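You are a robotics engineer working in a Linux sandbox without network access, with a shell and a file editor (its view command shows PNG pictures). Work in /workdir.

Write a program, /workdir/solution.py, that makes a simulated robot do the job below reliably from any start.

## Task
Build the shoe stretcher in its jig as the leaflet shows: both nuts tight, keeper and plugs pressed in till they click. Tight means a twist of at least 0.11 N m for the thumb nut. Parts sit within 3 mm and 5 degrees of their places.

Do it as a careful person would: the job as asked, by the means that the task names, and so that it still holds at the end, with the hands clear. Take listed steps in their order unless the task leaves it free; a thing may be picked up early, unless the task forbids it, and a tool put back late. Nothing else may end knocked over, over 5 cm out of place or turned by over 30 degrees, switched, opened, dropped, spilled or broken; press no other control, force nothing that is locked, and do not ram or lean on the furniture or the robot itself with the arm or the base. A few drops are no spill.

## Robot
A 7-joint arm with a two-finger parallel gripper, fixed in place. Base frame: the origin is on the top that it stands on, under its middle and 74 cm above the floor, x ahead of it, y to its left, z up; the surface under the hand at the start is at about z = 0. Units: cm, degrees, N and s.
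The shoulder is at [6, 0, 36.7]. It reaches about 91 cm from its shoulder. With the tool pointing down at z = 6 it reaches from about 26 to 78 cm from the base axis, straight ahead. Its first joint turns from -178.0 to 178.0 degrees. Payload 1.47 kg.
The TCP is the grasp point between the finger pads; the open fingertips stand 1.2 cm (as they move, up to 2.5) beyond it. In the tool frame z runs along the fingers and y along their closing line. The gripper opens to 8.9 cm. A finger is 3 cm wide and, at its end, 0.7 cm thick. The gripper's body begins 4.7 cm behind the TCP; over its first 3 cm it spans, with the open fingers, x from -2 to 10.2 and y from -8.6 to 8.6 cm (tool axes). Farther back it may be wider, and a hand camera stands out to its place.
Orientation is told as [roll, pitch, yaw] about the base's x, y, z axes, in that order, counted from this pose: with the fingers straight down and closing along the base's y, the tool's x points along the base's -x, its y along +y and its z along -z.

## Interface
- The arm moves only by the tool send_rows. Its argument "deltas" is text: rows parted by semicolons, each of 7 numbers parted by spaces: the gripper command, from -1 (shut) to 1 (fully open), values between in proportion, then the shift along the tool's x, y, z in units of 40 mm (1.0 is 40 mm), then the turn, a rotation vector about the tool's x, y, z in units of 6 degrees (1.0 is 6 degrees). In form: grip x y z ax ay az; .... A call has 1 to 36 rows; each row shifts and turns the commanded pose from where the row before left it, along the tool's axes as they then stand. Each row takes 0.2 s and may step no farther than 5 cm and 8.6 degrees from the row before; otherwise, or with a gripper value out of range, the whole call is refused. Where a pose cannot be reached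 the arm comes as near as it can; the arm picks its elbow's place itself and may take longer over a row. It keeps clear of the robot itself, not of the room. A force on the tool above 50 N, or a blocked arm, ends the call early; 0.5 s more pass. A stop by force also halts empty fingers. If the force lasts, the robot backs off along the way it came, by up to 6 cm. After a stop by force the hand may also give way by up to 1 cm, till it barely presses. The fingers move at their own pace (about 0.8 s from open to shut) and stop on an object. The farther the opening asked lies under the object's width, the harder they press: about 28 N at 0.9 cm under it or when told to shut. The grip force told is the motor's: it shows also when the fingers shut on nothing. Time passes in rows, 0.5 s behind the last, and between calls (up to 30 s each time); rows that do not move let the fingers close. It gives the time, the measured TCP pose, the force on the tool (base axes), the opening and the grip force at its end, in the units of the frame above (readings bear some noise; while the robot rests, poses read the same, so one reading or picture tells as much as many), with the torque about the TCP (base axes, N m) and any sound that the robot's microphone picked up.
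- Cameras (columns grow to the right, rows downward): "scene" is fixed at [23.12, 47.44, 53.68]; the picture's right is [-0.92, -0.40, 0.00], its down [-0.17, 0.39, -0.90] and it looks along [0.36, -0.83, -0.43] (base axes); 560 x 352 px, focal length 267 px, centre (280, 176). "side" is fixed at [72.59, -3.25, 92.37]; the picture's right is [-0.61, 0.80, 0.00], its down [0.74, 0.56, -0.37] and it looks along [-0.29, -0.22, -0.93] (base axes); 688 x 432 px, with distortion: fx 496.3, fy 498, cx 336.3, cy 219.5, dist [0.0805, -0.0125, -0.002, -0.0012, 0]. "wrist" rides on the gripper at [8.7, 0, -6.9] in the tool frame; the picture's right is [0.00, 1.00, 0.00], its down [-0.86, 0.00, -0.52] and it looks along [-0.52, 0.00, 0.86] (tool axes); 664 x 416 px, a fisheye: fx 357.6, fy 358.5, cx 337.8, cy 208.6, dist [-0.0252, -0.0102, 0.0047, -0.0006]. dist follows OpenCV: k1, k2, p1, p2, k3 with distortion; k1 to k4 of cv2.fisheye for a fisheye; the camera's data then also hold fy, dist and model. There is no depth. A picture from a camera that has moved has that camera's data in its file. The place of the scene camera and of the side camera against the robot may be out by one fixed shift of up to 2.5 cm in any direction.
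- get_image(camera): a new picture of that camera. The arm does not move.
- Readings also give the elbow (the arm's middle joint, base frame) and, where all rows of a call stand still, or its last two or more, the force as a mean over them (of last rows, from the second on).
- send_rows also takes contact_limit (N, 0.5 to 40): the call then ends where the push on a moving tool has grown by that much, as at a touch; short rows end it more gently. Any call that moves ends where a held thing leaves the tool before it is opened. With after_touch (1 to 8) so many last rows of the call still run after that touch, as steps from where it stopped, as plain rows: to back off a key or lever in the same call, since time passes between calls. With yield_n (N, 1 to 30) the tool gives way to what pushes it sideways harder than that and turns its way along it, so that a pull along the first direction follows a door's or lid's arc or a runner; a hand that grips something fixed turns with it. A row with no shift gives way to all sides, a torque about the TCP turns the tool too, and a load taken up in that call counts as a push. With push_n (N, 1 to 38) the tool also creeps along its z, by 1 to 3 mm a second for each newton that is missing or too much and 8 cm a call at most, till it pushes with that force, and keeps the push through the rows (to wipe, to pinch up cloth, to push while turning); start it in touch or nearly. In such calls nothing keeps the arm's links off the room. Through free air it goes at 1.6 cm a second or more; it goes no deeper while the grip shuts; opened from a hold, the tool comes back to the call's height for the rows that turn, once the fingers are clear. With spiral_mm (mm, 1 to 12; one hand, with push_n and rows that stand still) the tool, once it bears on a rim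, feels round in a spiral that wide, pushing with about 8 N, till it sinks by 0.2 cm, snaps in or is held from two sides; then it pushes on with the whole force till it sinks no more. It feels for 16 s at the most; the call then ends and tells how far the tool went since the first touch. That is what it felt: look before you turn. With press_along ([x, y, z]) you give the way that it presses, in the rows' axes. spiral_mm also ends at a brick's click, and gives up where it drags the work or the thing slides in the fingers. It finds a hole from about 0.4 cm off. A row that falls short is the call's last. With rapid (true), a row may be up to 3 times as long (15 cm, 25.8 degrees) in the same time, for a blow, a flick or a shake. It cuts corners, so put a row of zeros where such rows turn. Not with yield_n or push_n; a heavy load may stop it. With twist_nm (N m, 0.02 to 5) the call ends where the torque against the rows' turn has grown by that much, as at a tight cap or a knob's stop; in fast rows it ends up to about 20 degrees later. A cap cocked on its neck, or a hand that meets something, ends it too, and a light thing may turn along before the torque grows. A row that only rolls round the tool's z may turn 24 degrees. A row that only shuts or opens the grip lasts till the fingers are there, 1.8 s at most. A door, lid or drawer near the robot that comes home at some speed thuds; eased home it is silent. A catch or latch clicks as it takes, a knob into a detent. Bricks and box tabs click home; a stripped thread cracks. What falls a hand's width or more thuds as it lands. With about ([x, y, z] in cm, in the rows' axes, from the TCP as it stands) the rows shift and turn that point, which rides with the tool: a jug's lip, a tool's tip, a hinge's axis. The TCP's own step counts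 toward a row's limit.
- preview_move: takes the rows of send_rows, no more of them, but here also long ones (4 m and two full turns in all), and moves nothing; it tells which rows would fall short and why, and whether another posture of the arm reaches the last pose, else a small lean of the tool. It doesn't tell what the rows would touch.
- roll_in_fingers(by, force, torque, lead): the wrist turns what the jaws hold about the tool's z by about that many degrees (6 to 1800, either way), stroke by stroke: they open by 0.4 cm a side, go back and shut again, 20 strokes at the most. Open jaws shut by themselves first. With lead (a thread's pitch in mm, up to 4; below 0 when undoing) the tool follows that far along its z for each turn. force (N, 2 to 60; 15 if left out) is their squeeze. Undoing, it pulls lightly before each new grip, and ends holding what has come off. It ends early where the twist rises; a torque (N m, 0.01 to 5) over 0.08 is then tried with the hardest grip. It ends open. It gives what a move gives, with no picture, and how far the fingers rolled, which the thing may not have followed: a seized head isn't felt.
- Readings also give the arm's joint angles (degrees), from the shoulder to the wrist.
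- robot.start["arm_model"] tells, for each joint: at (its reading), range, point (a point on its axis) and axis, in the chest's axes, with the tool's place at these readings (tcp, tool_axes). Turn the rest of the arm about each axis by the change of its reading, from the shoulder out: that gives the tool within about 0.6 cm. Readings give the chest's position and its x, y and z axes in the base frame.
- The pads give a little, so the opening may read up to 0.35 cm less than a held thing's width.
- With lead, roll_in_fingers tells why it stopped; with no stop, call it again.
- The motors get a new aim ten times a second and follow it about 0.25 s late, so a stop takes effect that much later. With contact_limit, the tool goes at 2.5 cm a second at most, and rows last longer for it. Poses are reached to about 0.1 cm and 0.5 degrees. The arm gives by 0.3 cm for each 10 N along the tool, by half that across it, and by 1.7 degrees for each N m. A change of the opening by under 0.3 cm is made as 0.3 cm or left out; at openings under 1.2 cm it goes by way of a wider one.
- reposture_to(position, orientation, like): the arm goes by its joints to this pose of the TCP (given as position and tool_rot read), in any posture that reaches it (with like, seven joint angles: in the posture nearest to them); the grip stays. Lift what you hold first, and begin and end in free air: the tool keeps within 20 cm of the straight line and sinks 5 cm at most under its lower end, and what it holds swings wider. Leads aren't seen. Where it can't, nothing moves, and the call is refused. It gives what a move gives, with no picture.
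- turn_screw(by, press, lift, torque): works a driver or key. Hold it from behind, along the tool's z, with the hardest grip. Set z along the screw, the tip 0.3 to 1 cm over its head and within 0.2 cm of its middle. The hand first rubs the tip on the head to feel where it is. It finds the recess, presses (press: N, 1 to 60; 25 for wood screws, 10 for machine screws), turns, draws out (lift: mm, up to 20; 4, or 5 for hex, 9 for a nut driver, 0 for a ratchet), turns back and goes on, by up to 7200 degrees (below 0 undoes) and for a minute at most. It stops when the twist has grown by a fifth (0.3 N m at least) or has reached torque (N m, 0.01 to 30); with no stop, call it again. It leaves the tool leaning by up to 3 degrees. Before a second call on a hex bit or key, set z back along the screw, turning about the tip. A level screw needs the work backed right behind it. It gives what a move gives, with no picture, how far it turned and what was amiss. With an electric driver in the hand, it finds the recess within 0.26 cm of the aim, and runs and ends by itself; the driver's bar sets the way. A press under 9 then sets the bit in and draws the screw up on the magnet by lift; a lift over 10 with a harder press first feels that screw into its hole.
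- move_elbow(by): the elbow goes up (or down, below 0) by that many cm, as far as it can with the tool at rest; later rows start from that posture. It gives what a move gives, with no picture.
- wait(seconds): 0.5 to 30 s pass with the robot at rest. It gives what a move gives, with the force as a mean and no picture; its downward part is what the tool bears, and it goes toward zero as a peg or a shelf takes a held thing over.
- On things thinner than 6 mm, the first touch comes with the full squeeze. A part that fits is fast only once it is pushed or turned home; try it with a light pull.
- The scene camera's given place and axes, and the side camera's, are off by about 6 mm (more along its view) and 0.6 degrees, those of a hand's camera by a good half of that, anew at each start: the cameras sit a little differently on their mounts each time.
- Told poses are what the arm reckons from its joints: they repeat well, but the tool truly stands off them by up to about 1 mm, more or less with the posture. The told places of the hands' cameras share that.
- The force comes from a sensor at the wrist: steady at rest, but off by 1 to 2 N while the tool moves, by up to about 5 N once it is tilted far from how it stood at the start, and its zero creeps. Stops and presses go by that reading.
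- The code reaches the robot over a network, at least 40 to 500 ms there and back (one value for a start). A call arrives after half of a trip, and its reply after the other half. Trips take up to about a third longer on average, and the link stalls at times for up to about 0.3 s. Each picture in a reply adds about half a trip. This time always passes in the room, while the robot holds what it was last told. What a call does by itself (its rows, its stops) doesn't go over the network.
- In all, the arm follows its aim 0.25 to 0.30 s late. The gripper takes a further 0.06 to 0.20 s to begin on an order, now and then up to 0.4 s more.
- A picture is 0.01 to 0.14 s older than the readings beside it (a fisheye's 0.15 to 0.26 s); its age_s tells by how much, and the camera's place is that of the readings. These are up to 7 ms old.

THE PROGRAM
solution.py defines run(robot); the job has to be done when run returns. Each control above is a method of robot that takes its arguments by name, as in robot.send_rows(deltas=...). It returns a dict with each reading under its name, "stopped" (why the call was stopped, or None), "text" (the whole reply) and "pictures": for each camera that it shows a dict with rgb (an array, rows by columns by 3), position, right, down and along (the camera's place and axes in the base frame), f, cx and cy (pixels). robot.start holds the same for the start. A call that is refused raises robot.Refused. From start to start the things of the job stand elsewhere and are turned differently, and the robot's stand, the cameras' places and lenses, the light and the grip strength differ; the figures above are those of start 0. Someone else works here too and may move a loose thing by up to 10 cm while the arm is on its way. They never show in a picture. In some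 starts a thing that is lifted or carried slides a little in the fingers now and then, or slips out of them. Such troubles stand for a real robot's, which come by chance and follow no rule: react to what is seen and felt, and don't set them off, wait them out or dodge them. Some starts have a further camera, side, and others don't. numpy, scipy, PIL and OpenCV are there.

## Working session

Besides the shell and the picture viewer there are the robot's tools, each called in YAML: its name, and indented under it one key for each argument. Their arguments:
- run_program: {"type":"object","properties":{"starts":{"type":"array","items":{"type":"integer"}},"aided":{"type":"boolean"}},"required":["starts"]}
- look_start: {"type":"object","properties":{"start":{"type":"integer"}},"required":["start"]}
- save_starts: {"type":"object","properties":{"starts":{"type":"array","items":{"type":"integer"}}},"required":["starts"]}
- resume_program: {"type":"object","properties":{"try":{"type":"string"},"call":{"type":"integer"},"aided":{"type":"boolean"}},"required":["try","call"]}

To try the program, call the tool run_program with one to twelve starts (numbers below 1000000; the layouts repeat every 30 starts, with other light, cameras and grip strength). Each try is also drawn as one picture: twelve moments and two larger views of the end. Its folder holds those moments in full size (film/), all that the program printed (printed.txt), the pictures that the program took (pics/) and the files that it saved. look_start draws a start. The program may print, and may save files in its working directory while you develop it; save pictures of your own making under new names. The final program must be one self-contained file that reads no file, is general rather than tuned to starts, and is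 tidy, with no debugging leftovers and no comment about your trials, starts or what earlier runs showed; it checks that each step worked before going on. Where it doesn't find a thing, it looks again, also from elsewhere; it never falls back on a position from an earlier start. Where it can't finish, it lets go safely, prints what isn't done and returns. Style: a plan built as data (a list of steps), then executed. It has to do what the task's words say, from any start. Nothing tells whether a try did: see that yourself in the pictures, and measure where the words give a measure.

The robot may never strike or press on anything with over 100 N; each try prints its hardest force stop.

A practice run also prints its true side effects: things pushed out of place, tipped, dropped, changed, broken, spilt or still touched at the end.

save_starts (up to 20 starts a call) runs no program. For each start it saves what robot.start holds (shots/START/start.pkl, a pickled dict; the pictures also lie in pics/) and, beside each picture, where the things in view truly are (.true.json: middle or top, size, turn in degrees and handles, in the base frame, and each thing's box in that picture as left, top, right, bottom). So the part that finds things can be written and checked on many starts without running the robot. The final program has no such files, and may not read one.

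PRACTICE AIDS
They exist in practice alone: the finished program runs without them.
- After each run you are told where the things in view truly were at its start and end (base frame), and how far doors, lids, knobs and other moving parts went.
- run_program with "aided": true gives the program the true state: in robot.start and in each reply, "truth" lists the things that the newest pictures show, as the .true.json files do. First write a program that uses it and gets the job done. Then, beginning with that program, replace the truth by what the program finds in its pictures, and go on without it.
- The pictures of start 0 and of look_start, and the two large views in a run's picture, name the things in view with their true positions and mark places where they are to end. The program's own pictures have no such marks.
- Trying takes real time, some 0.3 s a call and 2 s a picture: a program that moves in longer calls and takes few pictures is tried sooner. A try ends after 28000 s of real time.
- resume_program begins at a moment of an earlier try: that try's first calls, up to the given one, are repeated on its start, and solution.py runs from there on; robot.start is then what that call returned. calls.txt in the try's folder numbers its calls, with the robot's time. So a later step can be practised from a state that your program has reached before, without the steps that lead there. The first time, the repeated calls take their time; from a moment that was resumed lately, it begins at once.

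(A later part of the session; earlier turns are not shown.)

```bash
cd /workdir/dev; cat src/45_find.py
```

```text
# ---------------------------------------------------------------- fitting a shape to pictures

EXP = 0; CANDS = []; WEIGHTS = [1, 0.3, -1, 0.1, 0.3, 0.1]
LOOSE = np.array([2.0, 2.0, 2.0, 0.5, 0.5, 0.5])
LEVEL = np.array([2.0, 2.0, 0.1, 0.004, 0.004, 0.5])


def spaced(corners, pixels, step, most=200):
    """Evenly spaced points on a convex outline, about `step` pixels apart, and its normals there in the picture."""
    sides = np.roll(pixels, -1, 0) - pixels
    lengths = np.linalg.norm(sides, axis=1)
    ends = np.cumsum(lengths)
    count = int(np.clip(ends[-1] / step, 10, most))
    at = (np.arange(count) + 0.5) * ends[-1] / count
    side = np.searchsorted(ends, at)
    share = (1 - (ends[side] - at) / lengths[side])[:, None]
    return corners[side] + share * (np.roll(corners, -1, 0)[side] - corners[side]), unit(sides[side, ::-1] * (1, -1))


def outline(shape, T, view):
    """For each coloured piece: its colour, points of its outline that no other piece covers, and their normals."""
    hulls = []
    for piece, colour in shape.pieces:
        if colour:
            pixels = np.float32(view.project(apply(T, piece)))
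            order = cv2.convexHull(pixels, returnPoints=False)[:, 0]
            hulls.append((piece[order], pixels[order], colour))
    for corners, own, colour in hulls:
        points, normals = spaced(corners, own, 2.5, 60)
        beyond = view.project(apply(T, points)) + 1.5 * normals
        free = view.sees(apply(T, points))
        for _, pixels, _ in hulls:
            outward = unit((np.roll(pixels, -1, 0) - pixels)[:, ::-1] * (1, -1))
            free &= ((beyond[:, None] - pixels) * outward).sum(2).max(1) > 0.5
        if free.any():
            yield colour, points[free], normals[free]


def edge_marks(shape, T, view, reach):
    """Outline points with the pixels where their edges are found, the normals there, and how clear each edge is."""
    span = max(2.0, round(reach * view.scale(apply(T, shape.centre))))
    steps = np.arange(-span - 2, span + 2.1, 0.5)
    for colour, points, normals in outline(shape, T, view):
        pixels = view.project(apply(T, points))
        line = pixels[:, None] + steps[:, None] * normals[:, None]
        match, clear = view.read(view.layer(colour), line), view.read(view.clear, line)
        change = np.linalg.norm(ndimage.gaussian_filter1d(view.read(view.rgb, line), 1.4, axis=1, order=1, mode='nearest'), axis=2)
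        border = np.maximum(match[:, :-8], match[:, 1:-7]) * (1 - 0.85 * match[:, 8:]) * clear[:, :-8] * clear[:, 8:]
        best = (np.sqrt(change[:, 4:-4]) * border * (1 - 0.3 * (steps[4:-4] / span) ** 2)).argmax(1)
        rows = np.arange(len(best))
        before, peak, after = (change[rows, best + 4 + k] for k in (-1, 0, 1))
        offset = steps[best + 4] + np.clip(0.25 * (before - after) / np.minimum(before - 2 * peak + after, -1e-3), -0.5, 0.5)
        yield points, pixels + offset[:, None] * normals, normals, border[rows, best] * np.minimum(1, peak / 2.5)


HOLE_CELL = 0.04
HOLE_RADII = np.hypot(*np.meshgrid(*[np.arange(-13, 14) * HOLE_CELL] * 2))
HOLE_DISC, HOLE_RIM = soft((0.29 - HOLE_RADII) / 0.015), soft((0.09 - abs(HOLE_RADII - 0.44)) / 0.015)
HOLE_FILTER = np.float32(HOLE_RIM / HOLE_RIM.sum() - HOLE_DISC / HOLE_DISC.sum())


def hole_marks(holes, T, view, reach):
    """The same for holes: two marks for each, one across and one down the picture."""
    count = int(max(reach, 0.2) / HOLE_CELL)
    steps = np.arange(-count - 13, count + 14) * HOLE_CELL
    grid = np.stack(np.meshgrid(steps, steps, [0.0]), -1)[:, :, 0]
    for hole in holes:
        if unit(view.eye - apply(T, hole)) @ T[:3, 2] < 0.3 or not view.sees(apply(T, hole + ring(0.45, 0, 4))).all():
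            continue
        patch = view.read(view.layer('bright'), view.project(apply(T, hole + grid)))
        depth = cv2.matchTemplate(patch - patch.mean(), HOLE_FILTER, cv2.TM_CCORR)
        likeness = cv2.matchTemplate(patch, HOLE_FILTER, cv2.TM_CCOEFF_NORMED)
        row, col = np.unravel_index((np.minimum(depth, 0.6) * np.maximum(likeness, 0))[1:-1, 1:-1].argmax(), (2 * count - 1,) * 2)
        near = likeness[row:row + 3, col:col + 3]
        fine = [np.clip(0.5 * (a - c) / min(a - 2 * b + c, -1e-6), -1, 1) for a, b, c in (near[1], near[:, 1])]
        found = view.project(apply(T, hole + np.r_[(np.array([col, row]) + fine + 1 - count) * HOLE_CELL, 0]))
        clarity = soft((depth[row + 1, col + 1] - 0.1) / 0.02) * soft((near[1, 1] - 0.62) / 0.04)
        yield np.array([hole, hole]), np.array([found, found]), np.eye(2), np.full(2, clarity)


def fit(shape, T, views, spread=LOOSE, reaches=(0.6, 0.35, 0.2, 0.12), axes=np.eye(3), holes=None):
    """Refines a pose, held to the given one by `spread` along and about `axes`. Also gives the share of marks that agree."""
    start, holes = T, shape.holes if holes is None else holes
    prior = np.kron(np.eye(2), axes.T) / np.asarray(spread)[:, None]
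    agreed = 0.0
    for reach in reaches:
        centre, rows = apply(T, shape.centre), []
        for view in views:
            for marks, worth in ((list(edge_marks(shape, T, view, reach)), 16.0), (list(hole_marks(holes, T, view, reach)), None)):
                if marks:
                    points, found, normals, clarity = (np.concatenate(part) for part in zip(*marks))
                    points = apply(T, points)
                    pixels = view.project(points)
                    slope = np.stack([((view.project(points + 0.01 * e) - pixels) * normals).sum(1) / 0.01 for e in np.eye(3)], 1)
                    weight = np.full(len(points), min(1.0, worth / len(points)) if worth else 2.0)
                    rows.append((np.c_[slope, np.cross(points - centre, slope)], ((found - pixels) * normals).sum(1), clarity,
                                 weight, np.full(len(points), view.scale(centre))))
        if not rows:
            return T, 0.0
        J, miss, clarity, weight, scale = (np.concatenate(part) for part in zip(*rows))
        gone = np.r_[centre - apply(start, shape.centre), turn_of(T[:3, :3] @ start[:3, :3].T)]
        noise, step = np.hypot(0.35, 0.025 * scale), np.zeros(6)
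        for tolerance in np.maximum(np.array([1.0, 0.6, 0.35, 0.25])[:, None] * reach * scale, 1.5 * noise):
            w = weight * clarity / noise ** 2 / (1 + ((miss - J @ step) / tolerance) ** 2) ** 1.5
            step = np.linalg.solve(J.T @ (J * w[:, None]) + prior.T @ prior, J.T @ (w * miss) - prior.T @ prior @ gone)
        T = pose(centre + step[:3], turn(step[3:])) @ shifted(T, -centre)
        agreed = np.average(np.minimum(1, 1.6 * clarity) * soft(6 - 2 * abs(miss - J @ step) / noise), weights=weight)
    return T, agreed


def likeness(shape, poses, views):
    """How well the pictures show a shape's sample colours and holes, for each pose."""
    score = 0.0
    for points, layer, weight in shape.samples + [(hole[None], 'spot', 2.0 / len(shape.holes)) for hole in shape.holes]:
        world = apply(poses, points)
        values = np.array([view.value(layer, world, np.nan) for view in views])
        count = np.isfinite(values).sum(0)
        score = score + weight * ((np.nansum(values, 0) + 0.1) / (count + 0.3)).mean(-1)
    return score


def peaks(image, least, apart):
    """Pixels of the local maxima of an image, highest first."""
    rows, cols = np.nonzero((image >= cv2.dilate(image, np.ones((apart, apart), np.uint8))) & (image > least))
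    return np.c_[cols, rows][np.argsort(-image[rows, cols])].astype(float)


def blobs(view, colour, hidden=()):
    """Pixels in the middle of patches of a colour that are at least the size of a nut."""
    scale = view.focal[0] / (1.15 * view.eye[2])
    shown = view.layer(colour) * view.clear * (1 - view.mask(hidden, 2))
    inside = cv2.distanceTransform(np.uint8(cv2.GaussianBlur(shown, (0, 0), 0.22 * scale) > 0.42), cv2.DIST_L2, 3)
    near = cv2.dilate(inside, np.ones((int(1.5 * scale),) * 2, np.uint8)) < 3.2 * scale
    return peaks(cv2.GaussianBlur(inside, (0, 0), 0.25 * scale) * near, 0.2 * scale, int(1.4 * scale) | 1)


def thinned(points, apart):
    """Indices of the points that keep a distance from all earlier ones."""
    kept = []
    for index, point in enumerate(points):
        if not kept or np.linalg.norm(points[kept] - point, axis=1).min() > apart:
            kept.append(index)
    return kept


@dataclass
class Scene:
    """What a small thing may rest on, what may stand before it, and pieces that could be taken for it."""
    floor: Heights
    heights: Heights
    hidden: list


PLUS = cv2.getStructuringElement(cv2.MORPH_CROSS, (3, 3))


class Patches:
    """Square cut-outs of a colour layer round a point, one for each picture and each facing its camera."""

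    def __init__(self, views, colour, centre, size, cell, scene):
        self.centre, self.cell, self.count = centre, cell, int((size + 2.6) / cell)
        steps = np.arange(-self.count, self.count + 1) * cell
        self.cuts = []
        for view in views:
            back = unit(view.eye - centre)
            right = unit(np.cross(back, view.camera[:3, 1]))
            axes = np.c_[right, np.cross(back, right), back]
            plane = centre + np.stack(np.meshgrid(steps, steps), -1) @ axes[:, :2].T
            pixels = view.project(plane)
            known = view.sees(plane) * (1 - view.read(np.float32(view.mask(scene.hidden, 1)), pixels))
            sight = in_sight(scene.heights, plane[::3, ::3] + Z * 0.2, view.eye, size + 0.3)
            known = known * cv2.resize(np.float32(sight), known.shape) ** 2 * 0.9 + 0.1 * known
            if known.mean() > 0.1:
                values = np.float32((2 * view.read(view.layer(colour), pixels) - 1) * known)
                self.cuts.append((values, axes, np.linalg.norm(view.eye - centre)))
        self.weights = unit([1 / distance for _, _, distance in self.cuts]) ** 2 * cell * cell

    def spots(self, points, axes, distance):
        local = (points - self.centre) @ axes
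        return local[..., :2] * (distance / (distance - local[..., 2:])) / self.cell

    def stamps(self, shape, poses, axes, distance, count):
        """Silhouettes of the shape; the holes that face the camera are left out."""
        masks = np.zeros((len(poses), 2 * count + 1, 2 * count + 1), np.float32)
        layers = [(piece, 1.0) for piece, colour in shape.pieces if colour] + [(hole + ring(0.25, 0, 8), 0.0) for hole in shape.holes]
        for piece, value in layers:
            corners = np.int32(16 * (self.spots(apply(poses, piece), axes, distance) + count))
            for mask, hull, T in zip(masks, corners, poses):
                if value or T[:3, 2] @ axes[:, 2] > 0.3:
                    cv2.fillConvexPoly(mask, cv2.convexHull(hull), value, shift=4)
        return [0.5 * (mask + cv2.erode(mask, PLUS)) for mask in masks]

    def gain(self, shape, T):
        """The area of the colour that a pose explains, less the area that it wrongly covers."""
        return sum(weight * (self.stamps(shape, T[None], axes, distance, self.count)[0] * values).sum()
                   for weight, (values, axes, distance) in zip(self.weights, self.cuts))

    def search(self, shape, rotations, floor):
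        """For each rotation: the best pose near the centre that roughly rests on the floor, and its gain."""
        poses = pose(self.centre - rotations @ shape.centre, rotations)
        count = int(shape.size / self.cell) + 2
        shifts = box(*[np.arange(-1.6, 1.61, 0.16)] * 2, np.arange(-1.6, 1.61, 0.2))
        gains = np.zeros((len(poses), len(shifts)), np.float32)
        for weight, (values, axes, distance) in zip(self.weights, self.cuts):
            at = np.clip(np.rint(self.spots(self.centre + shifts, axes, distance)).astype(int) + self.count - count,
                         0, 2 * (self.count - count))
            for row, mask in zip(gains, self.stamps(shape, poses, axes, distance, count)):
                row += weight * cv2.matchTemplate(values, mask, cv2.TM_CCORR)[at[:, 1], at[:, 0]]
        low = apply(poses, shape.points)[..., 2].min(1)[:, None] + shifts[:, 2]
        gains -= 0.4 * np.maximum(low - floor.at(self.centre + shifts, True) - 0.2, 0) + np.maximum(-low - 0.2, 0)
        best = gains.argmax(1)
        return shifted(poses, shifts[best]), gains[np.arange(len(poses)), best]


def crosses(faces, points, eye):
    """For each point, whether a convex piece with these faces stands between it and the eye."""
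    out, slope = points @ faces[:, :3].T + faces[:, 3] + 0.025, unit(eye - points) @ faces[:, :3].T
    meet = -out / np.where(abs(slope) < 1e-6, 1e-6, slope)
    return np.where(slope < 0, meet, 0).max(1).clip(0) < np.where(slope > 0, meet, 99).min(1)


def contours(shape, T, views, heights):
    """The length of a pose's visible outlines and creases that the pictures show as edges, less what they don't."""
    total = 0.0
    for view in views:
        rims = [piece[cv2.convexHull(np.float32(view.project(apply(T, piece))), returnPoints=False)[:, 0]] for piece, _ in shape.pieces]
        points, normals = (np.concatenate(part) for part in zip(*(spaced(rim, view.project(apply(T, rim)), 1.0)
                                                                  for rim in rims + shape.creases)))
        world = apply(T, points)
        shown = view.sees(world) & in_sight(heights, world + Z * 0.12, view.eye, 0.15)
        for faces in shape.faces:
            shown &= ~crosses(faces, points, apply(inv(T), view.eye))
        pixels = view.project(world[shown])
        cells = np.unique(np.rint(pixels / 1.5), axis=0, return_inverse=True, return_counts=True)
        values = view.read(view.layer('tones'), pixels[:, None] + np.arange(-3, 4)[:, None] * normals[shown][:, None])
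        change = np.linalg.norm(values[:, 2:] - values[:, :-2], axis=2)
        ridge = change[:, 2] / np.maximum(change.max(1), 0.12)
        total += (np.clip(2.5 * ridge - 1.5, -1, 1) * np.minimum(1, 2 / cells[2][cells[1].ravel()])).sum() / view.scale(T[:3, 3])
    return total / len(views)


def attitudes(shape, fine):
    """Rotations in which a thing may lie, and for each whether it is one of its rests on a level floor."""
    tilts = [(tilt, 0) for tilt in shape.rests]
    if fine and shape.round and shape.grips:
        tilts += [(tilt, 1) for tilt in (25, 45, 70, 115, 158) if tilt < max(shape.rests)]
    if fine and shape is KEEPER:
        tilts += [(tilt, lean) for tilt in (0, 25, 53, 90, 135, 180) for lean in (-22, 1, 22)]
    out = []
    for tilt, lean in tilts:
        level = tilt % 180 == 0 and abs(lean) < 2
        yaws = [0] if shape.round and level else np.arange(0, 180 if level else 360, 15 if fine else 24)
        out += [(turn(Z * rad(yaw)) @ turn(X * rad(lean)) @ turn(Y * rad(tilt)), lean == 0) for yaw in yaws]
    return np.array([rotation for rotation, _ in out]), np.array([rest for _, rest in out])


def unsupported(shape, T, floor):
    """How far a pose floats over the floor or sinks into it."""
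    points = apply(T, shape.points)
    under = floor.at(points[:, None] + ring(0.25, 0, 6))
    return max((points[:, 2] - under.max(1)).min() - 0.1, 0) + max((under.min(1) - points[:, 2]).max() - 0.1, 0)


def levelled(shape, T, views, floor):
    """A pose that is all but upright on a level floor, refitted to stand on it; any other pose as it is."""
    under = floor.at(apply(T, shape.points))
    if tilt_of(T) > rad(3) or np.ptp(under) > 0.05 or abs(T[2, 3] - under[0]) > 0.3:
        return T
    return fit(shape, flat(*T[:2, 3], under[0], yaw_of(T)), views, np.r_[1, 1, 0.01, 1e-3, 1e-3, 0.1], (0.2, 0.12))[0]


def settled(shape, T, floor):
    """A pose lowered or raised onto the floor, where that is level and near."""
    points = apply(T, shape.points)
    under = floor.at(points[:, None] + ring(0.2, 0, 6))
    low, high = ((points[:, 2] - level).min() for level in (under.max(1), under.min(1)))
    return shifted(T, -Z * low) if high - low < 0.03 and abs(low) < 0.35 else shifted(T, Z * 0.08)


def find_small(shapes, point, views, scene, fine=False):
    """The shape and pose that best explain the patch of colour at a point, with the share of its outline that agrees."""
    found, floor = [], scene.floor
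    for colour in {shape.colour for shape in shapes}:
        kin = [shape for shape in shapes if shape.colour == colour]
        size = max(shape.size for shape in kin)
        coarse, sharp = (Patches(views, colour, point, size, cell, scene) for cell in (0.14, 0.07))
        for shape in kin if coarse.cuts else []:
            rotations, rests = attitudes(shape, fine)
            poses, gains = coarse.search(shape, rotations, floor)
            order = np.argsort(-gains - 0.02 * rests)
            axes = rotations[order][:, :, 2] if shape.round else np.c_[rotations[order][:, :, 2], abs(rotations[order][:, :, 1])]
            tried = [order[k] for k in thinned(axes, 0.5)[:5 if fine else 1]]
            tilts = rotations[order, 2, 2].round(2)
            tried += [order[(tilts == tilt) & rests[order]][0] for tilt in set(tilts[rests[order]]) if fine]
            for k in (k for k in set(tried) if gains[k] > max(0.4, 0.5 * gains.max())):
                axes = turn(Z * yaw_of(pose(rotation=rotations[k] @ turn(Z * np.pi / 2))))
                spread = np.r_[1, 1, 1, 0.01, 0.01, 0.3] if rests[k] else np.r_[1, 1, 1, 0.25, 0.25, 0.3]
                T, agreed = fit(shape, poses[k], views, spread, (0.35, 0.2, 0.12) if fine else (0.3, 0.2), axes)
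                terms = sharp.gain(shape, T), contours(shape, T, views, scene.heights), min(unsupported(shape, T, floor), 0.6), rests[k], agreed, tilt_of(T) < 0.1
                gain = np.dot(terms, WEIGHTS)
                CANDS.append((shape, T, terms))
                found.append((gain, shape, T, agreed))
    return max(found, key=lambda entry: entry[0])[1:] if found else (None, None, 0.0)


def silhouette(shape, T, views):
    """How well a wooden thing's silhouette is filled with wood and bounded by edges, from 0 to 1."""
    inside, rim = [[0.0]], [[0.0]]
    for view in views:
        mask = view.mask([apply(T, piece) for piece, _ in shape.pieces])
        inside.append(view.layer('wood')[mask * view.clear > 0])
        rim.append(view.layer('edge')[(mask - cv2.erode(mask, None)) * view.clear > 0])
    return 0.5 * (np.concatenate(inside).mean() + np.concatenate(rim).mean())


def find_by_holes(shapes, views, floor, wanted):
    """Upright poses of wooden things, as (score, shape, pose), found from the dark spots that may be their first hole."""
    anchors = []
    for view in views:
        woody = cv2.blur(view.layer('wood'), (int(1.2 * view.focal[0] / view.eye[2]),) * 2) > 0.35
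        spots = peaks(cv2.GaussianBlur(view.layer('spot'), (0, 0), 1.0) * view.clear * woody, 0.3, 5)[:150]
        for base in (0.0, 0.8, POCKET_FLOOR, JIG_TOP):
            points = view.at_height(spots, base + shapes[0].holes[0, 2])
            levels = floor.at(points[:, None] + np.r_[ring(1.5, 0, 6), ring(0, 0, 1)])
            anchors.append(points[wanted(points) & (abs(levels - base).min(1) < 0.05)])
    anchors = np.concatenate(anchors)
    anchors = anchors[thinned(anchors, 0.12)]
    found = []
    for shape in shapes if len(anchors) else []:
        rotations = turn(rad(np.arange(0, 360, 2 if shape.size > 5 else 4))[:, None] * Z)
        poses = pose(anchors[:, None] - rotations @ shape.holes[0], rotations)
        hint = sum(view.value('spot', apply(poses, shape.holes[1:]), 0.2).sum(-1) for view in views)
        poses = poses[np.arange(len(poses))[:, None], np.argsort(-hint, axis=1)[:, :10]].reshape(-1, 4, 4)
        scores = likeness(shape, poses, views)
        order = np.argsort(-scores)[:60]
        for k in order[thinned(apply(poses[order], box((-2, 2), [0], [0])).reshape(-1, 6), 1.0)[:4]]:
            T, agreed = fit(shape, poses[k], views, np.r_[1, 1, 0.5, 0.02, 0.02, 0.2], (0.4, 0.25))
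            found.append((likeness(shape, T[None], views)[0] + agreed + 3 * silhouette(shape, T, views)
                          - unsupported(shape, T, floor), shape, T))
    return sorted(found, key=lambda entry: -entry[0])


def find_spindle(views, wanted):
    """The spindle's pose, found from the red patches that may be its knob; and the share of its outline that agrees."""
    knobs = np.concatenate([view.at_height(blobs(view, 'red'), z) for view in views for z in (1.3, 2.2, 3.1, 4.0)])
    knobs = knobs[wanted(knobs)]
    if not len(knobs):
        return None, 0.0
    yaw, pitch = (v.ravel()[:, None] for v in np.meshgrid(rad(np.arange(0, 360, 2.5)), rad([-12, -6, 0, 6, 12])))
    rotations = turn(yaw * Z) @ turn(pitch * Y)
    poses = pose(knobs[thinned(knobs, 0.4)][:, None] + 9.4 * rotations[:, :, 0], rotations).reshape(-1, 4, 4)
    hint = sum(view.value('brass', apply(poses, [SPINDLE.centre]), 0.3)[:, 0] for view in views)
    poses = poses[np.argsort(-hint)[:400]]
    T = fit(SPINDLE, poses[likeness(SPINDLE, poses, views).argmax()], views, reaches=(0.8, 0.5))[0]
    return fit_spindle(T, views)


def fit_spindle(T, views, rolls=(0, -25, 25, -50, 50)):
    """Refines the spindle's pose from several rolls about its rod."""
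    fits = [fit(SPINDLE, T @ pose(rotation=turn(X * rad(roll))), views, reaches=(0.5, 0.3, 0.2, 0.12)) for roll in rolls]
    return max(fits, key=lambda entry: entry[1] - 0.03 * tilt_of(entry[0]))


def find_fixture(shape, jig, views, xs, ys):
    """The pose of the board or the leaflet, which stand near a given place beside the jig."""
    x, y, yaw = (v.ravel() for v in np.meshgrid(xs, ys, rad([-4.5, -3, -1.5, 0, 1.5, 3, 4.5])))
    poses = jig @ pose(np.c_[x, y, 0 * x], turn(yaw[:, None] * Z))
    scores = likeness(shape, poses, views)
    if scores.max() < 0.4:
        return None
    return fit(shape, poses[scores.argmax()], views, np.r_[1, 1, 0.01, 1e-4, 1e-4, 0.05], (0.8, 0.5, 0.3))[0]


def spot_small(shapes, views, scene, wanted):
    """All small things of one colour that the pictures show at wanted places, as (shape, pose, agreement)."""
    points = []
    for view in sorted(views, key=lambda view: view.eye[2]):
        pixels = blobs(view, shapes[0].colour, scene.hidden)
        near = view.at_height(pixels, 1.5)
        near = view.at_height(pixels, scene.floor.at(near, True) + shapes[0].centre[2] * 0.7)
        points.append(near[wanted(near) & view.sees(near) & (np.linalg.norm(near - view.eye, axis=1) < 62)])
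    points, found = np.concatenate(points), []
    for point in points[thinned(points, 1.2)]:
        if all(np.linalg.norm((apply(T, shape.centre) - point)[:2]) > min(shape.size, 1.5) for shape, T, _ in found):
            near = sorted((view for view in views if view.sees(point)), key=lambda view: -view.scale(point))[:3]
            shape, T, agreed = find_small(shapes, point, near, scene)
            if agreed > 0.4 and all(np.linalg.norm(apply(T, shape.centre) - apply(U, other.centre)) > 1.2 for other, U, _ in found):
                found.append((shape, T, agreed))
    return found
```

```bash
cd /workdir/dev; cat src/50_hand.py src/55_bench.py
```

```text
# ---------------------------------------------------------------- moving the hand

class Hand:
    """Moves the hand by rows and keeps track of where it is."""

    def __init__(self, robot):
        self.robot, self.chain = robot, Chain(robot.start)
        self.lens = Lens()
        self.command, self.asked = 1.0, FULL_OPENING
        self.load, self.gripped = np.zeros((0, 3)), 0.0
        self.note(robot.start)
        self.aim = self.pose

    def note(self, reply):
        self.reply = reply
        self.pose = pose(reply['position'], Rotation.from_euler('xyz', reply['tool_rot'], degrees=True).as_matrix() @ DOWN)
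        self.joints, self.opening = rad(reply['joint angles']), reply['width']
        self.force = np.array(reply['ft_force'], float)
        if self.gripped and (self.opening < 0.4 * self.gripped or 'left the tool' in (reply['stopped'] or '')):
            self.load, self.gripped, self.aim = np.zeros((0, 3)), 0.0, self.pose
            raise Trouble('a part slipped out of the fingers')
        return reply

    def rows(self, poses, step=4.0, swing=rad(8)):
        rows, last = [], self.aim
        for goal in poses:
            far, angle = gap(last, goal)
            count = max(1, math.ceil(far / step), math.ceil(angle / swing))
            for T in between(last, goal, np.arange(1, count + 1) / count):
                move = inv(last) @ T
                rows.append([self.command, *move[:3, 3] / 4, *turn_of(move[:3, :3]) / rad(6)])
                last = T
        return rows

    def send(self, rows, **options):
        text = '; '.join(' '.join('%.5f' % v for v in row) for row in rows)
        return self.note(self.robot.send_rows(deltas=text, **options))

    def follow(self, poses, step=4.0, swing=rad(8), **options):
        """Goes through the poses in straight lines; tells whether it came to the last one unhindered."""
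        rows = self.rows(poses, step, swing)
        for first in range(0, len(rows), 36):
            if self.send(rows[first:first + 36], **options)['stopped']:
                self.aim = self.pose
                return False
        far, angle = gap(self.pose, poses[-1])
        arrived = far < 0.3 and angle < rad(1.5)
        self.aim = between(poses[-1], self.pose, [0.3])[0] if arrived else self.pose
        return arrived

    def rise(self, height, step=2.0):
        return self.follow([shifted(self.aim, Z * height)], step)

    def bear_down(self, most, floor):
        """From a touch, pushes straight down in stages till a click, a force or a height; tells whether it clicked.

        The arm gives sideways under load, so each stage also takes back the drift and the side force of the last.
        """
        start, rest, aim, back = self.pose, self.force, self.pose, np.zeros(2)
        for stage in range(14):
            load = self.force[2] - rest[2]
            if load > most - 2 or self.pose[2, 3] < floor:
                break
            more = min(most - load, 5.0 if stage < 2 else 8.0)
            astray = (self.pose - start)[:2, 3] - 0.018 * (self.force - rest)[:2]
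            back = back - 0.8 * astray
            ahead = back * more / max(load, 8.0)
            rows = self.rows([shifted(aim, np.r_[back + ahead, -0.03 * more])], 0.1)
            back, aim = back + ahead, shifted(aim, -Z * 0.03 * more)
            self.aim = shifted(aim, np.r_[back, 0])
            self.send(rows + [[self.command, 0, 0, 0, 0, 0, 0]] * 2)
            log('  stage', (self.pose - start)[:3, 3], self.force - rest, back, self.reply.get('heard'), np.degrees(turn_of(self.pose[:3, :3] @ start[:3, :3].T)))
            if self.reply.get('heard') or self.reply['stopped']:
                break
        clicked = 'snap' in str(self.reply.get('heard')) or 'click' in str(self.reply.get('heard'))
        if self.reply['stopped']:
            self.aim = self.pose
        self.follow([pose(np.r_[start[:2, 3], self.pose[2, 3] + 0.03], start[:3, :3])], 0.4)
        return clicked

    def set_opening(self, opening):
        self.asked = float(np.clip(opening, 0, FULL_OPENING))
        self.command = 2 * self.asked / FULL_OPENING - 1
        self.load, self.gripped = np.zeros((0, 3)), 0.0
        self.send([[self.command, 0, 0, 0, 0, 0, 0]])

    def look(self):
        picture = self.robot.get_image(camera='wrist')['pictures']['wrist']
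        return View(picture, self.pose, self.opening, self.lens)

    def clearance(self, poses, q, heights, opening):
        """The least room, of fingers, load, body and arm, over the things on the bench for each pose."""
        near = np.r_[finger_points(opening)[::3], self.load]
        return np.minimum(heights.room(apply(poses, np.r_[near, body_points(opening)]), True),
                          heights.room(link_points(self.chain.forward(q)[1]), True) - 1.0)

    def exits(self, T, q, heights):
        """Free ways up from a pose, straight or toward the middle of the arm's range, each as (poses, last posture)."""
        out = T[:2, 3] - self.chain.shoulder[:2]
        slide = np.r_[unit(out) * np.clip(np.linalg.norm(out), 38, 66) - out, 0]
        ways = [[T, T, shifted(T, Z * lift)] for lift in (0, 4, 8, 13, 20, 28, 36)]
        if np.linalg.norm(slide) > 1:
            ways += [[T, shifted(T, Z * first), shifted(T, Z * lift + slide)]
                     for first, lift in ((0, 4), (2, 6), (4, 8), (8, 13), (4, 20), (8, 30))]
        fine = np.array([np.concatenate([between(a, b, np.linspace(0.2, 1, 5)) for a, b in zip(way, way[1:])]) for way in ways])
        postures, reached = self.chain.solve(fine.reshape(-1, 4, 4), q, 16)
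        room = self.clearance(fine.reshape(-1, 4, 4), postures, heights, self.opening).reshape(-1, 10)
        free = reached.reshape(-1, 10).all(1) & ((np.arange(len(ways)) < 7) | (room[:, 5:].min(1) > 0.8))
        return [(way[1:], last) for way, last, ok in zip(ways, postures[9::10], free) if ok]

    def route(self, goal, q_goal, heights, margin=2.0):
        """Poses that lead up, over whatever is in the way, and down to the goal; None if there are none."""
        q_now, reached = self.chain.solve(self.aim[None])
        if not reached[0]:
            q_now = self.chain.solve(self.aim[None], self.joints * (1, 1, 0, 1, 1, 1, 1))[0]
        starts = self.exits(self.aim, q_now[0], heights) or [([self.aim], q_now[0])]
        ends = self.exits(goal, q_goal, heights)
        pairs = sorted(((a, b) for a in starts for b in ends),
                       key=lambda p: gap(self.aim, p[0][0][-1])[0] + gap(goal, p[1][0][-1])[0] + max(p[0][0][-1][2, 3], p[1][0][-1][2, 3]))
        for (up, qa), (down, qb) in pairs:
            count = max(2, math.ceil((abs(qb - qa) * (2.2, 2.2, 1, 1.6, 1, 1, 1)).max() / rad(7)))
            q = qa + (qb - qa) * np.linspace(0, 1, count + 1)[:, None]
            over = self.chain.forward(q)[0]
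            if self.clearance(over, q, heights, self.opening).min() > margin:
                way = [self.aim] + up + list(over[1:-1]) + down[::-1] + [goal]
                return [b for a, b in zip(way, way[1:]) if max(gap(a, b)) > 1e-3]
        return None

    def travel(self, goal, q_goal, heights, opening=None):
        """Goes to a pose through free air; an empty hand may first be given an opening."""
        if opening is not None and abs(opening - self.asked) > 0.05:
            self.set_opening(opening)
        for _ in range(3):
            way = self.route(goal, q_goal, heights)
            if way is None:
                way = self.route(goal, q_goal, heights, 0.5)
            if way is None:
                raise Trouble('no free way for the hand')
            if not way or self.follow(way):
                return self.straighten(heights)
            if self.reply['stopped']:
                raise Trouble('stopped on the way: %s' % self.reply['stopped'])
            self.straighten(heights, rad(10))
        raise Trouble('the hand does not come to its place')

    def straighten(self, heights, astray=rad(35)):
        """Brings an arm that has gone astray back to the elbow-up posture, where it is in free air."""
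        q, reached = self.chain.solve(self.pose[None])
        if reached[0] and abs(q[0] - self.joints).max() > astray and self.clearance(self.pose[None], q, heights, self.opening)[0] > 7:
            try:
                self.note(self.robot.reposture_to(position=self.reply['position'], orientation=self.reply['tool_rot'],
                                                  like=[float(a) for a in np.degrees(q[0])]))
            except self.robot.Refused:
                return
            self.aim = self.pose

    def camera_poses(self, target, distance, slants, headings):
        """Tool poses from which the camera looks at the target, for each slant from the vertical and each heading."""
        slant, heading = (v.ravel() for v in np.meshgrid(slants, headings))
        axes = hand_axes(heading, rad(31.1) - slant)
        eye = target - distance * axes @ CAMERA_MOUNT[:3, 2]
        return pose(eye - axes @ CAMERA_MOUNT[:3, 3], axes)


# ---------------------------------------------------------------- what is known of the bench

SMALL = {'red': [SLEEVE], 'steel': [LINK], 'brass': [NUT, KEEPER, SPACER], 'black': [PLUG, KNURLED_NUT]}
LEAST_SCORE = {HEEL: 4.8, TOES[1]: 4.4, TOES[-1]: 4.4}


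@dataclass(eq=False)
class Thing:
    shape: Shape
    pose: np.ndarray
    score: float = 0.0
    fitted: bool = False

    @property
    def middle(self):
        return apply(self.pose, self.shape.centre)

    def pieces(self, but=()):
        return [apply(self.pose, piece) for k, (piece, _) in enumerate(self.shape.pieces) if k not in but]

    def distance(self, points):
        """How far points lie from the thing's box."""
        local, corners = apply(inv(self.pose), points), self.shape.points
        return np.linalg.norm(local - np.clip(local, corners.min(0), corners.max(0)), axis=-1)


class Bench:
    """The jig, the fixtures round it and the things that lie about."""

    def __init__(self, jig, board, leaflet):
        self.jig, self.board, self.leaflet, self.things = jig, board, leaflet, []
        self.floor = Heights()
        self.floor.add(apply(jig, prism(JIG_OUTLINE, 0, JIG_TOP)))
        for pocket in POCKETS:
            self.floor.add(apply(jig, prism(pocket, 0, 0)), POCKET_FLOOR, sunk=True)
        for piece, _ in BOARD.pieces:
            self.floor.add(apply(board, piece))
        for hole in BOARD.holes:
            self.floor.add(apply(board, hole + ring(0.45, 0, 8)), 1.0, sunk=True)
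        self.on_table = [np.zeros(3), *apply(jig, box((-17, 45), (-6, 22), [0])), *apply(leaflet, box((-21, 21), [15], [0]))]
        self.fixtures = self.floor.copy()
        for piece in robot_stand() + leaflet_steps(leaflet) + [apply(jig, piece) for piece in NEXT_JOB]:
            self.fixtures.add(piece)

    def heights(self, *without):
        heights = self.fixtures.copy()
        for thing in self.things:
            for piece in [] if thing in without else thing.pieces():
                heights.add(piece)
        return heights

    def holds(self, points):
        """Whether points lie in this job's part of the bench."""
        x, y, _ = apply(inv(self.jig), points).T
        along, behind, _ = apply(inv(self.leaflet), points).T
        return (x > -53) & (x < 45.5) & (y > -31) & (y < 44) & ((behind < 0) | (abs(along) > 21))

    def loose(self, *shapes):
        return sorted((t for t in self.things if t.shape in shapes and not t.fitted), key=lambda t: -t.score)

    def on_jig(self):
        """The loose parts that lie on the jig or over it, the biggest first."""
        def over(thing):
            x, y, _ = apply(inv(self.jig) @ thing.pose, thing.shape.points).T
            return ((abs(x) < 16.8) & (abs(y) < 5.8)).any()

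        return sorted((t for t in self.things if t.shape.grips and not t.fitted and over(t)), key=lambda t: -t.shape.size)

    def overlaps(self, point, but=None):
        return any(thing.distance(point) < 0.25 for thing in self.things if thing is not but and thing.shape not in (SPINDLE, LINK))

    def scene(self, colour):
        """The surroundings in which to look for loose small things of a colour."""
        others = [thing for thing in self.things if thing.fitted or thing.shape not in SMALL[colour]]
        hidden = [piece for thing in others for piece, (_, own) in zip(thing.pieces(), thing.shape.pieces)
                  if own == colour or own == 'steel' and colour == 'black' or own and thing.shape is SPINDLE]
        return Scene(self.floor, self.heights(*(t for t in self.things if t.shape not in LEAST_SCORE)), hidden)

    def notice_big(self, views):
        """Adds the spindle, the toe halves and the heel block where they are not known and the pictures show them."""
        known = [thing.shape for thing in self.things]
        if not views:
            return
        if SPINDLE not in known:
            T, agreed = find_spindle(views, self.holds)
            if agreed > 0.35:
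                self.things.append(Thing(SPINDLE, T, agreed))
        for shapes in ([toe for toe in TOES.values() if toe not in known], [HEEL] * (HEEL not in known)):
            for score, shape, T in find_by_holes(shapes, views, self.floor, self.holds) if shapes else []:
                if score > LEAST_SCORE[shape] and not self.loose(shape) and not self.overlaps(apply(T, shape.centre)):
                    self.things.append(Thing(shape, T, score))

    def notice_small(self, views, centre=None, radius=np.inf, but=None):
        """Renews the loose small things round a centre from the pictures; without a centre, only adds to them."""
        def wanted(points):
            return self.holds(points) & (True if centre is None else np.linalg.norm((points - centre)[:, :2], axis=1) < radius)

        if not views:
            return
        if centre is not None:
            heights, eyes = self.heights(), np.array([view.eye for view in views])
            for thing in self.loose(*sum(SMALL.values(), [])):
                top = thing.middle + Z * 0.5
                if (thing is not but and wanted(top[None])[0] and all(view.sees(top + ring(1.2, 0, 4)).all() for view in views)
                        and in_sight(heights, top, eyes, 1.6).all()):
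                    self.things.remove(thing)
        for colour, shapes in SMALL.items():
            for shape, T, agreed in spot_small(shapes, views, self.scene(colour), wanted):
                middle = apply(T, shape.centre)
                if not self.overlaps(middle) and all(np.linalg.norm(t.middle - middle) > 1.3 for t in self.things):
                    self.things.append(Thing(shape, T, agreed))
```

```bash
cd /workdir/dev; cat src/60_grasp.py src/70_eye.py
```

```text
# ---------------------------------------------------------------- choosing a grasp

SLIDES = (0, -0.6, 0.6, -1.15, 1.15)
PLAYS = ((0.7, 0.0), (0.4, 0.4), (0.24, 1.0), (0.16, 2.0))


@dataclass
class Grasp:
    """The tool's poses, postures and openings where it takes a thing and where it lets go."""
    cost: float
    grip: Grip
    pick: np.ndarray
    q_pick: np.ndarray
    opening: float
    put: np.ndarray
    q_put: np.ndarray
    release: float


def pinches(grip, up):
    """Tool poses that take a grip, in the frame of a thing in which `up` is the vertical; and a cost for each."""
    if grip.around is None:
        closings = np.array([grip.across, -grip.across])
    else:
        level = np.cross(grip.around, up)
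        first = unit(level) if np.linalg.norm(level) > 0.03 else Y
        closings = turn(rad(np.arange(0, 360, 15))[:, None] * grip.around) @ first
    closings = closings[(abs(closings @ up) < 0.55) & (abs(closings[:, 2]) < 0.95)]
    y = np.repeat(closings, 36, 0)
    pitch = np.tile(rad(np.arange(0, 360, 10)), len(closings))[:, None]
    down = unit(y * y[:, 2:] - Z)
    z = np.cos(pitch) * down + np.sin(pitch) * np.cross(y, down)
    axes = np.stack([np.cross(y, z), y, z], -1)[z @ up < -0.3]
    offsets = np.array([(slide, 0, depth - tip_depth(grip.width)) for depth in grip.depths for slide in SLIDES])
    costs = 1.2 * abs(offsets[:, 0]) + 1.5 * abs(offsets[0, 2] - offsets[:, 2]) + grip.rough
    tools = pose(np.array(grip.centre) + offsets @ np.swapaxes(axes, 1, 2), axes[:, None])
    return tools.reshape(-1, 4, 4), np.tile(costs, len(axes))


def lean_cost(tools):
    """Grows as the tool leans, and faster as its closing line leaves the level."""
    return (np.arccos(np.clip(-tools[..., 2, 2], -1, 1)) / rad(40)) ** 2 + (tools[..., 2, 1] / 0.3) ** 2


def widest_play(tools, grip, open_heights, shut_heights):
    """For each tool pose: the widest opening at which the fingers are free, and its cost, infinite if there is none."""
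    openings, costs = np.zeros(len(tools)), np.full(len(tools), np.inf)
    left = np.flatnonzero(shut_heights.room(apply(tools, finger_points(grip.width + 0.3, grip.width + 0.1))) > 0.12)
    for play, cost in PLAYS:
        opening = max(grip.width + 2 * play, 1.3)
        free = np.minimum(open_heights.room(apply(tools[left], finger_points(opening))),
                          shut_heights.room(apply(tools[left], finger_points(opening, grip.width + 0.3)))) > 0.12
        openings[left[free]], costs[left[free]] = opening, cost
        left = left[~free]
    return openings, costs


def arm_cost(chain, tools, width, heights):
    """For each tool pose: the posture, and its cost, infinite where the arm can't take it or meets something."""
    q, reached = chain.solve(tools)
    reached &= chain.solve(shifted(tools, Z * 6.0), q, 8)[1]
    room = np.minimum(heights.room(apply(tools, body_points(width + 1.0)), True),
                      heights.room(link_points(chain.forward(q)[1]), True) - 0.5)
    costs = np.maximum(2 - room, 0) + 2 * np.maximum(abs(q[:, 6]) - rad(140), 0) + 8 * np.maximum(q[:, 3] - rad(155), 0)
    return q, np.where(reached & (room > 0.4), costs, np.inf)


def with_thing(heights, thing, but=()):
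    heights = heights.copy()
    for piece in thing.pieces(but):
        heights.add(piece)
    return heights


def choose_grasp(chain, heights, thing, goals, rough=False, drop=0.0, lean=rad(60)):
    """The best grasp that takes a thing to one of the goal poses, among `heights` that leave the thing out; or None.

    The hand may let go `drop` above the goal, and lean by up to `lean` there.
    """
    best, whole = None, with_thing(heights, thing)
    for grip in (grip for grip in thing.shape.grips if rough or not grip.rough):
        holds, costs = pinches(grip, thing.pose[2, :3])
        leans = (goals[:, None, 2, :3] * -holds[:, :3, 2]).sum(-1).max(0)
        costs = costs + 0.6 * lean_cost(thing.pose @ holds) + lean_cost(goals[:, None] @ holds).min(0) * (0.6 if rough else 2.0)
        order = np.argsort(costs)
        order, rest = order[leans[order] > np.cos(lean)], with_thing(heights, thing, grip.pieces)
        for first in range(0, len(order), 150):
            batch = order[first:first + 150]
            if best and costs[batch[0]] > best.cost:
                break
            picks = thing.pose @ holds[batch]
            openings, total = widest_play(picks, grip, whole, rest)
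            free = np.flatnonzero(np.isfinite(total))
            if not len(free):
                continue
            q, strain = arm_cost(chain, picks[free], grip.width, whole)
            total = total[free] + costs[batch[free]] + strain
            for k in np.argsort(total)[:12]:
                if total[k] < (best.cost if best else np.inf):
                    puts = goals @ holds[batch[free[k]]]
                    puts = puts[puts[:, 2, 2] < -np.cos(lean)]
                    releases, extra = widest_play(shifted(puts, Z * drop), grip, heights, heights)
                    fit_in = np.flatnonzero(np.isfinite(extra))
                    if not len(fit_in):
                        continue
                    q_put, strain = arm_cost(chain, puts[fit_in], grip.width, heights)
                    extra = (0.5 * extra[fit_in] + strain + 0.05 * abs(q_put - q[k]).sum(1)
                             + lean_cost(puts[fit_in]) - lean_cost(puts).min())
                    m = extra.argmin()
                    if total[k] + extra[m] < (best.cost if best else np.inf):
                        best = Grasp(total[k] + extra[m], grip, picks[free[k]], q[k], openings[free[k]],
                                     puts[fit_in[m]], q_put[m], releases[fit_in[m]])
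    return best


def choose_push(chain, heights, point, along):
    """The pose and posture in which the shut fingertips press down on a point, lying along a line if they can."""
    yaw, pitch, roll = (v.ravel() for v in np.meshgrid(HEADINGS, rad([0, -15, 15, -30, 30]), rad([0, -12, 12, -24, 24])))
    axes = hand_axes(yaw, pitch, roll)
    tips = np.c_[1.5 * np.sign(-axes[:, 2, 0].round(3)), 0.7 * np.sign(-axes[:, 2, 1].round(3)), np.full(len(yaw), tip_depth(0))]
    tools = pose(point - (axes @ tips[..., None])[..., 0], axes)
    q, costs = arm_cost(chain, tools, 0.0, heights)
    costs += 3 * abs(pitch) + 2 * abs(roll) + 0.3 * abs(axes[:, :, 1] @ along) + 0.1 * abs(q[:, 6])
    costs[heights.room(apply(tools, finger_points(0))) < 0.15] = np.inf
    if not np.isfinite(costs.min()):
        raise Trouble('no way to press')
    return tools[costs.argmin()], q[costs.argmin()]


def equivalents(shape, T):
    """All poses in which a shape fills the same place as at T."""
    spins = [flat(0, 0, 0, yaw) for yaw in rad(np.arange(0, 360, 15))] if shape.round else [np.eye(4)]
    return np.array([T @ spin @ flip for spin in spins for flip in shape.alike])


def resting(shape, tilt, yaws):
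    """Poses in which a shape rests on the plane z = 0 with its centre over the origin."""
    rotations = turn(yaws[:, None] * Z) @ turn(Y * rad(tilt))
    return pose(-(rotations @ shape.centre) * (1, 1, 0) - Z * (shape.points @ rotations[0, 2]).min(), rotations)


def lay_bys(bench, thing, tilt, shoulder):
    """Poses on free stretches of the table, within easy reach, where a thing can wait."""
    heights = bench.heights(thing)
    heights.add(apply(bench.jig, box((-22, 19), (-8, 8), [1])))
    room = Heights(cells=cv2.distanceTransform(np.uint8(heights.cells < 0.05), cv2.DIST_L2, 5) * Heights.CELL)
    spots = box(np.arange(0, 72, 2.0), np.arange(-64, 65, 2.0), [0])
    table = cv2.convexHull(np.float32([point[:2] for point in bench.on_table]))
    spots = spots[[cv2.pointPolygonTest(table, tuple(spot[:2]), True) > -6 for spot in spots] & bench.holds(spots)]
    radius = np.linalg.norm((spots - shoulder)[:, :2], axis=1)
    usual = 0.12 * np.maximum(abs(radius - 50) - 6, 0) + 0.02 * np.linalg.norm(spots - thing.middle, axis=1)
    goals = []
    for T in resting(thing.shape, tilt, rad(np.arange(0, 360, 30))):
        free = room.at(spots[:, None] + apply(T, thing.shape.points[::3])).min(1)
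        costs = np.where((free > 2.0) & (radius > 30) & (radius < 68), usual + 0.35 * np.maximum(7 - free, 0), np.inf)
        order = np.argsort(costs)[:60]
        goals += [shifted(T, spots[k]) for k in order[thinned(spots[order], 6.0)[:3]] if np.isfinite(costs[k])]
    return np.array(goals)


# ---------------------------------------------------------------- looking for things

HEADINGS = rad(np.arange(0, 360, 15))
SEARCH_SPOTS = [(-25, 8), (0, 8), (25, 8), (22, -17), (-24, -16), (-32, 28), (32, 28), (0, -19), (-44, 4), (0, 18)]


class Scout:
    """Takes pictures with the hand's camera and keeps the bench's record up to date."""

    def __init__(self, hand):
        self.hand, self.bench, self.jig_views = hand, None, []

    def peer(self, point, heights, distances, slants, others=()):
        """A picture of a point, from the first distance and slant if possible, and from another side than `others`."""
        hand = self.hand
        tools = np.concatenate([hand.camera_poses(point, distance, rad(slants), HEADINGS) for distance in distances])
        costs = np.repeat(0.25 * np.arange(len(distances)), len(tools) // len(distances))
        costs += np.tile(0.3 * np.arange(len(slants)), len(tools) // len(slants))
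        eyes = apply(tools, [CAMERA_MOUNT[:3, 3]])[:, 0]
        for other in others:
            along = unit(eyes - point) @ unit(other.eye - point)
            costs += 4 * np.maximum(along - np.cos(rad(1.1 * slants[0] + 10)), 0)
        q, reached = hand.chain.solve(tools)
        costs += 0.08 * abs(q - hand.joints).sum(1) + 2.0 * ~in_sight(heights, point, eyes, 1.6) + 2 * np.maximum(abs(q[:, 6]) - 2.7, 0)
        free = np.flatnonzero(reached)
        free = free[hand.clearance(tools[free], q[free], heights, FULL_OPENING) > 1.5] if len(free) else free
        for k in free[np.argsort(costs[free])][:6]:
            if hand.route(tools[k], q[k], heights, 1.0) is not None:
                hand.travel(tools[k], q[k], heights, FULL_OPENING)
                return hand.look()
        return None

    def pictures(self, point, count, distances, slants, heights=None):
        views, heights = [], heights or self.bench.heights()
        for _ in range(count):
            view = self.peer(point, heights, distances, slants, views)
            views += [view] if view else []
        return views

    def overview(self, point, heights=None):
        return self.pictures(point, 1, (43, 48, 36), (0, 10, 20, 30, 40, 50), heights)

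    def survey(self):
        """Finds the jig, the board and the leaflet, sets the camera right, and notes what lies about."""
        hand, unknown = self.hand, Heights(27.5)
        for piece in robot_stand():
            unknown.add(piece)
        hand.rise(max(32 - hand.pose[2, 3], 0.5))
        views, jig, ahead = [], None, hand.chain.azimuth(hand.pose)
        for swing in (0, -0.8, 0.8, -1.6, 1.6, 0.4, -0.4):
            if jig is None:
                views += self.overview(hand.chain.shoulder * (1, 1, 0) + 45 * turn(Z * (ahead + swing))[:, 0], unknown)
                jig = spot_jig(views)
        if jig is None:
            raise Trouble('the jig is not to be seen')
        for x, y in SEARCH_SPOTS[:3]:
            views += self.overview(apply(jig, (x, y, 0)), unknown)
        jig = calibrate(views, jig, hand.lens)
        board = find_fixture(BOARD, jig, views, np.arange(0, 14, 0.7), np.arange(12, 19, 0.5))
        leaflet = find_fixture(LEAFLET, jig, views, np.arange(-12, 8, 1.0), np.arange(20, 30, 0.5))
        if board is None or leaflet is None:
            raise Trouble('the parts board or the leaflet is not to be seen')
        cautious = Bench(jig, board, leaflet).fixtures
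        cautious.cells = np.maximum(cautious.cells, 5.5)
        close = self.pictures(apply(jig, (0, 0, JIG_TOP)), 2, (21, 24, 28), (20, 10, 30), cautious)
        views += close
        jig = calibrate(views, jig, hand.lens)
        self.bench = Bench(jig, board, leaflet)
        self.bench.notice_big(views)
        self.bench.notice_small(views)
        self.bench.on_table += [thing.middle for thing in self.bench.things if thing.shape.size > 3.5]

    def inspect(self, thing):
        """Measures a loose thing from close by and gives the pictures; forgets it if it isn't there."""
        bench, point = self.bench, thing.middle

        def near(points):
            return thing.distance(points) < 2.5

        if thing.shape is SPINDLE:
            views = self.pictures(point, 2, (24, 28, 34), (30, 20, 40, 50))
            T, score = find_spindle(views, near) if views else (None, 0)
            shape, found = SPINDLE, score > 0.35
        elif thing.shape in LEAST_SCORE:
            views = self.pictures(point, 2, (20, 24, 30), (25, 15, 35, 45, 55))
            kin = [HEEL] if thing.shape is HEEL else list(TOES.values())
            score, shape, T = (views and find_by_holes(kin, views, bench.floor, near) or [(0, thing.shape, None)])[0]
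            found = score > LEAST_SCORE[shape]
        else:
            slants = (30, 20, 40, 50) if thing.shape is LINK else (57, 48, 38, 28)
            views = self.pictures(point, 2, (16, 19, 23, 28), slants)
            colour = thing.shape.colour
            shape, T, score = find_small(SMALL[colour], point, views, bench.scene(colour), fine=True)
            found = score > 0.4 and not bench.overlaps(apply(T, shape.centre), but=thing)
        if found:
            T = levelled(shape, T, views, bench.floor) if shape in LEAST_SCORE else settled(shape, T, bench.floor)
            thing.shape, thing.pose, thing.score = shape, T, score
        else:
            bench.things.remove(thing)
        if views:
            bench.notice_small(views, point, thing.shape.size + 5, but=thing)
        return views if found else None

    def find(self, shape, choose=None):
        """A loose thing of this shape, freshly measured, and its pictures. Looks about until it has one."""
        bench, spots = self.bench, [apply(self.bench.jig, (x, y, 0)) for x, y in SEARCH_SPOTS[3:] + SEARCH_SPOTS]
        doubted = []
        while spots:
            known = [t for t in bench.loose(shape) if all(np.linalg.norm(t.middle - p) > 1.0 for p in doubted[:-3])]
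            if known and len(doubted) < 12:
                thing = choose(known) if choose else known[0]
                point = thing.middle
                views = self.inspect(thing)
                if views and thing.shape is shape:
                    return thing, views
                doubted.append(point)
                spots.insert(0, point * (1, 1, 0))
            views = self.overview(spots.pop(0))
            if views:
                bench.notice_big(views)
                bench.notice_small(views)
        raise Trouble('no %s to be found' % shape.name)
```

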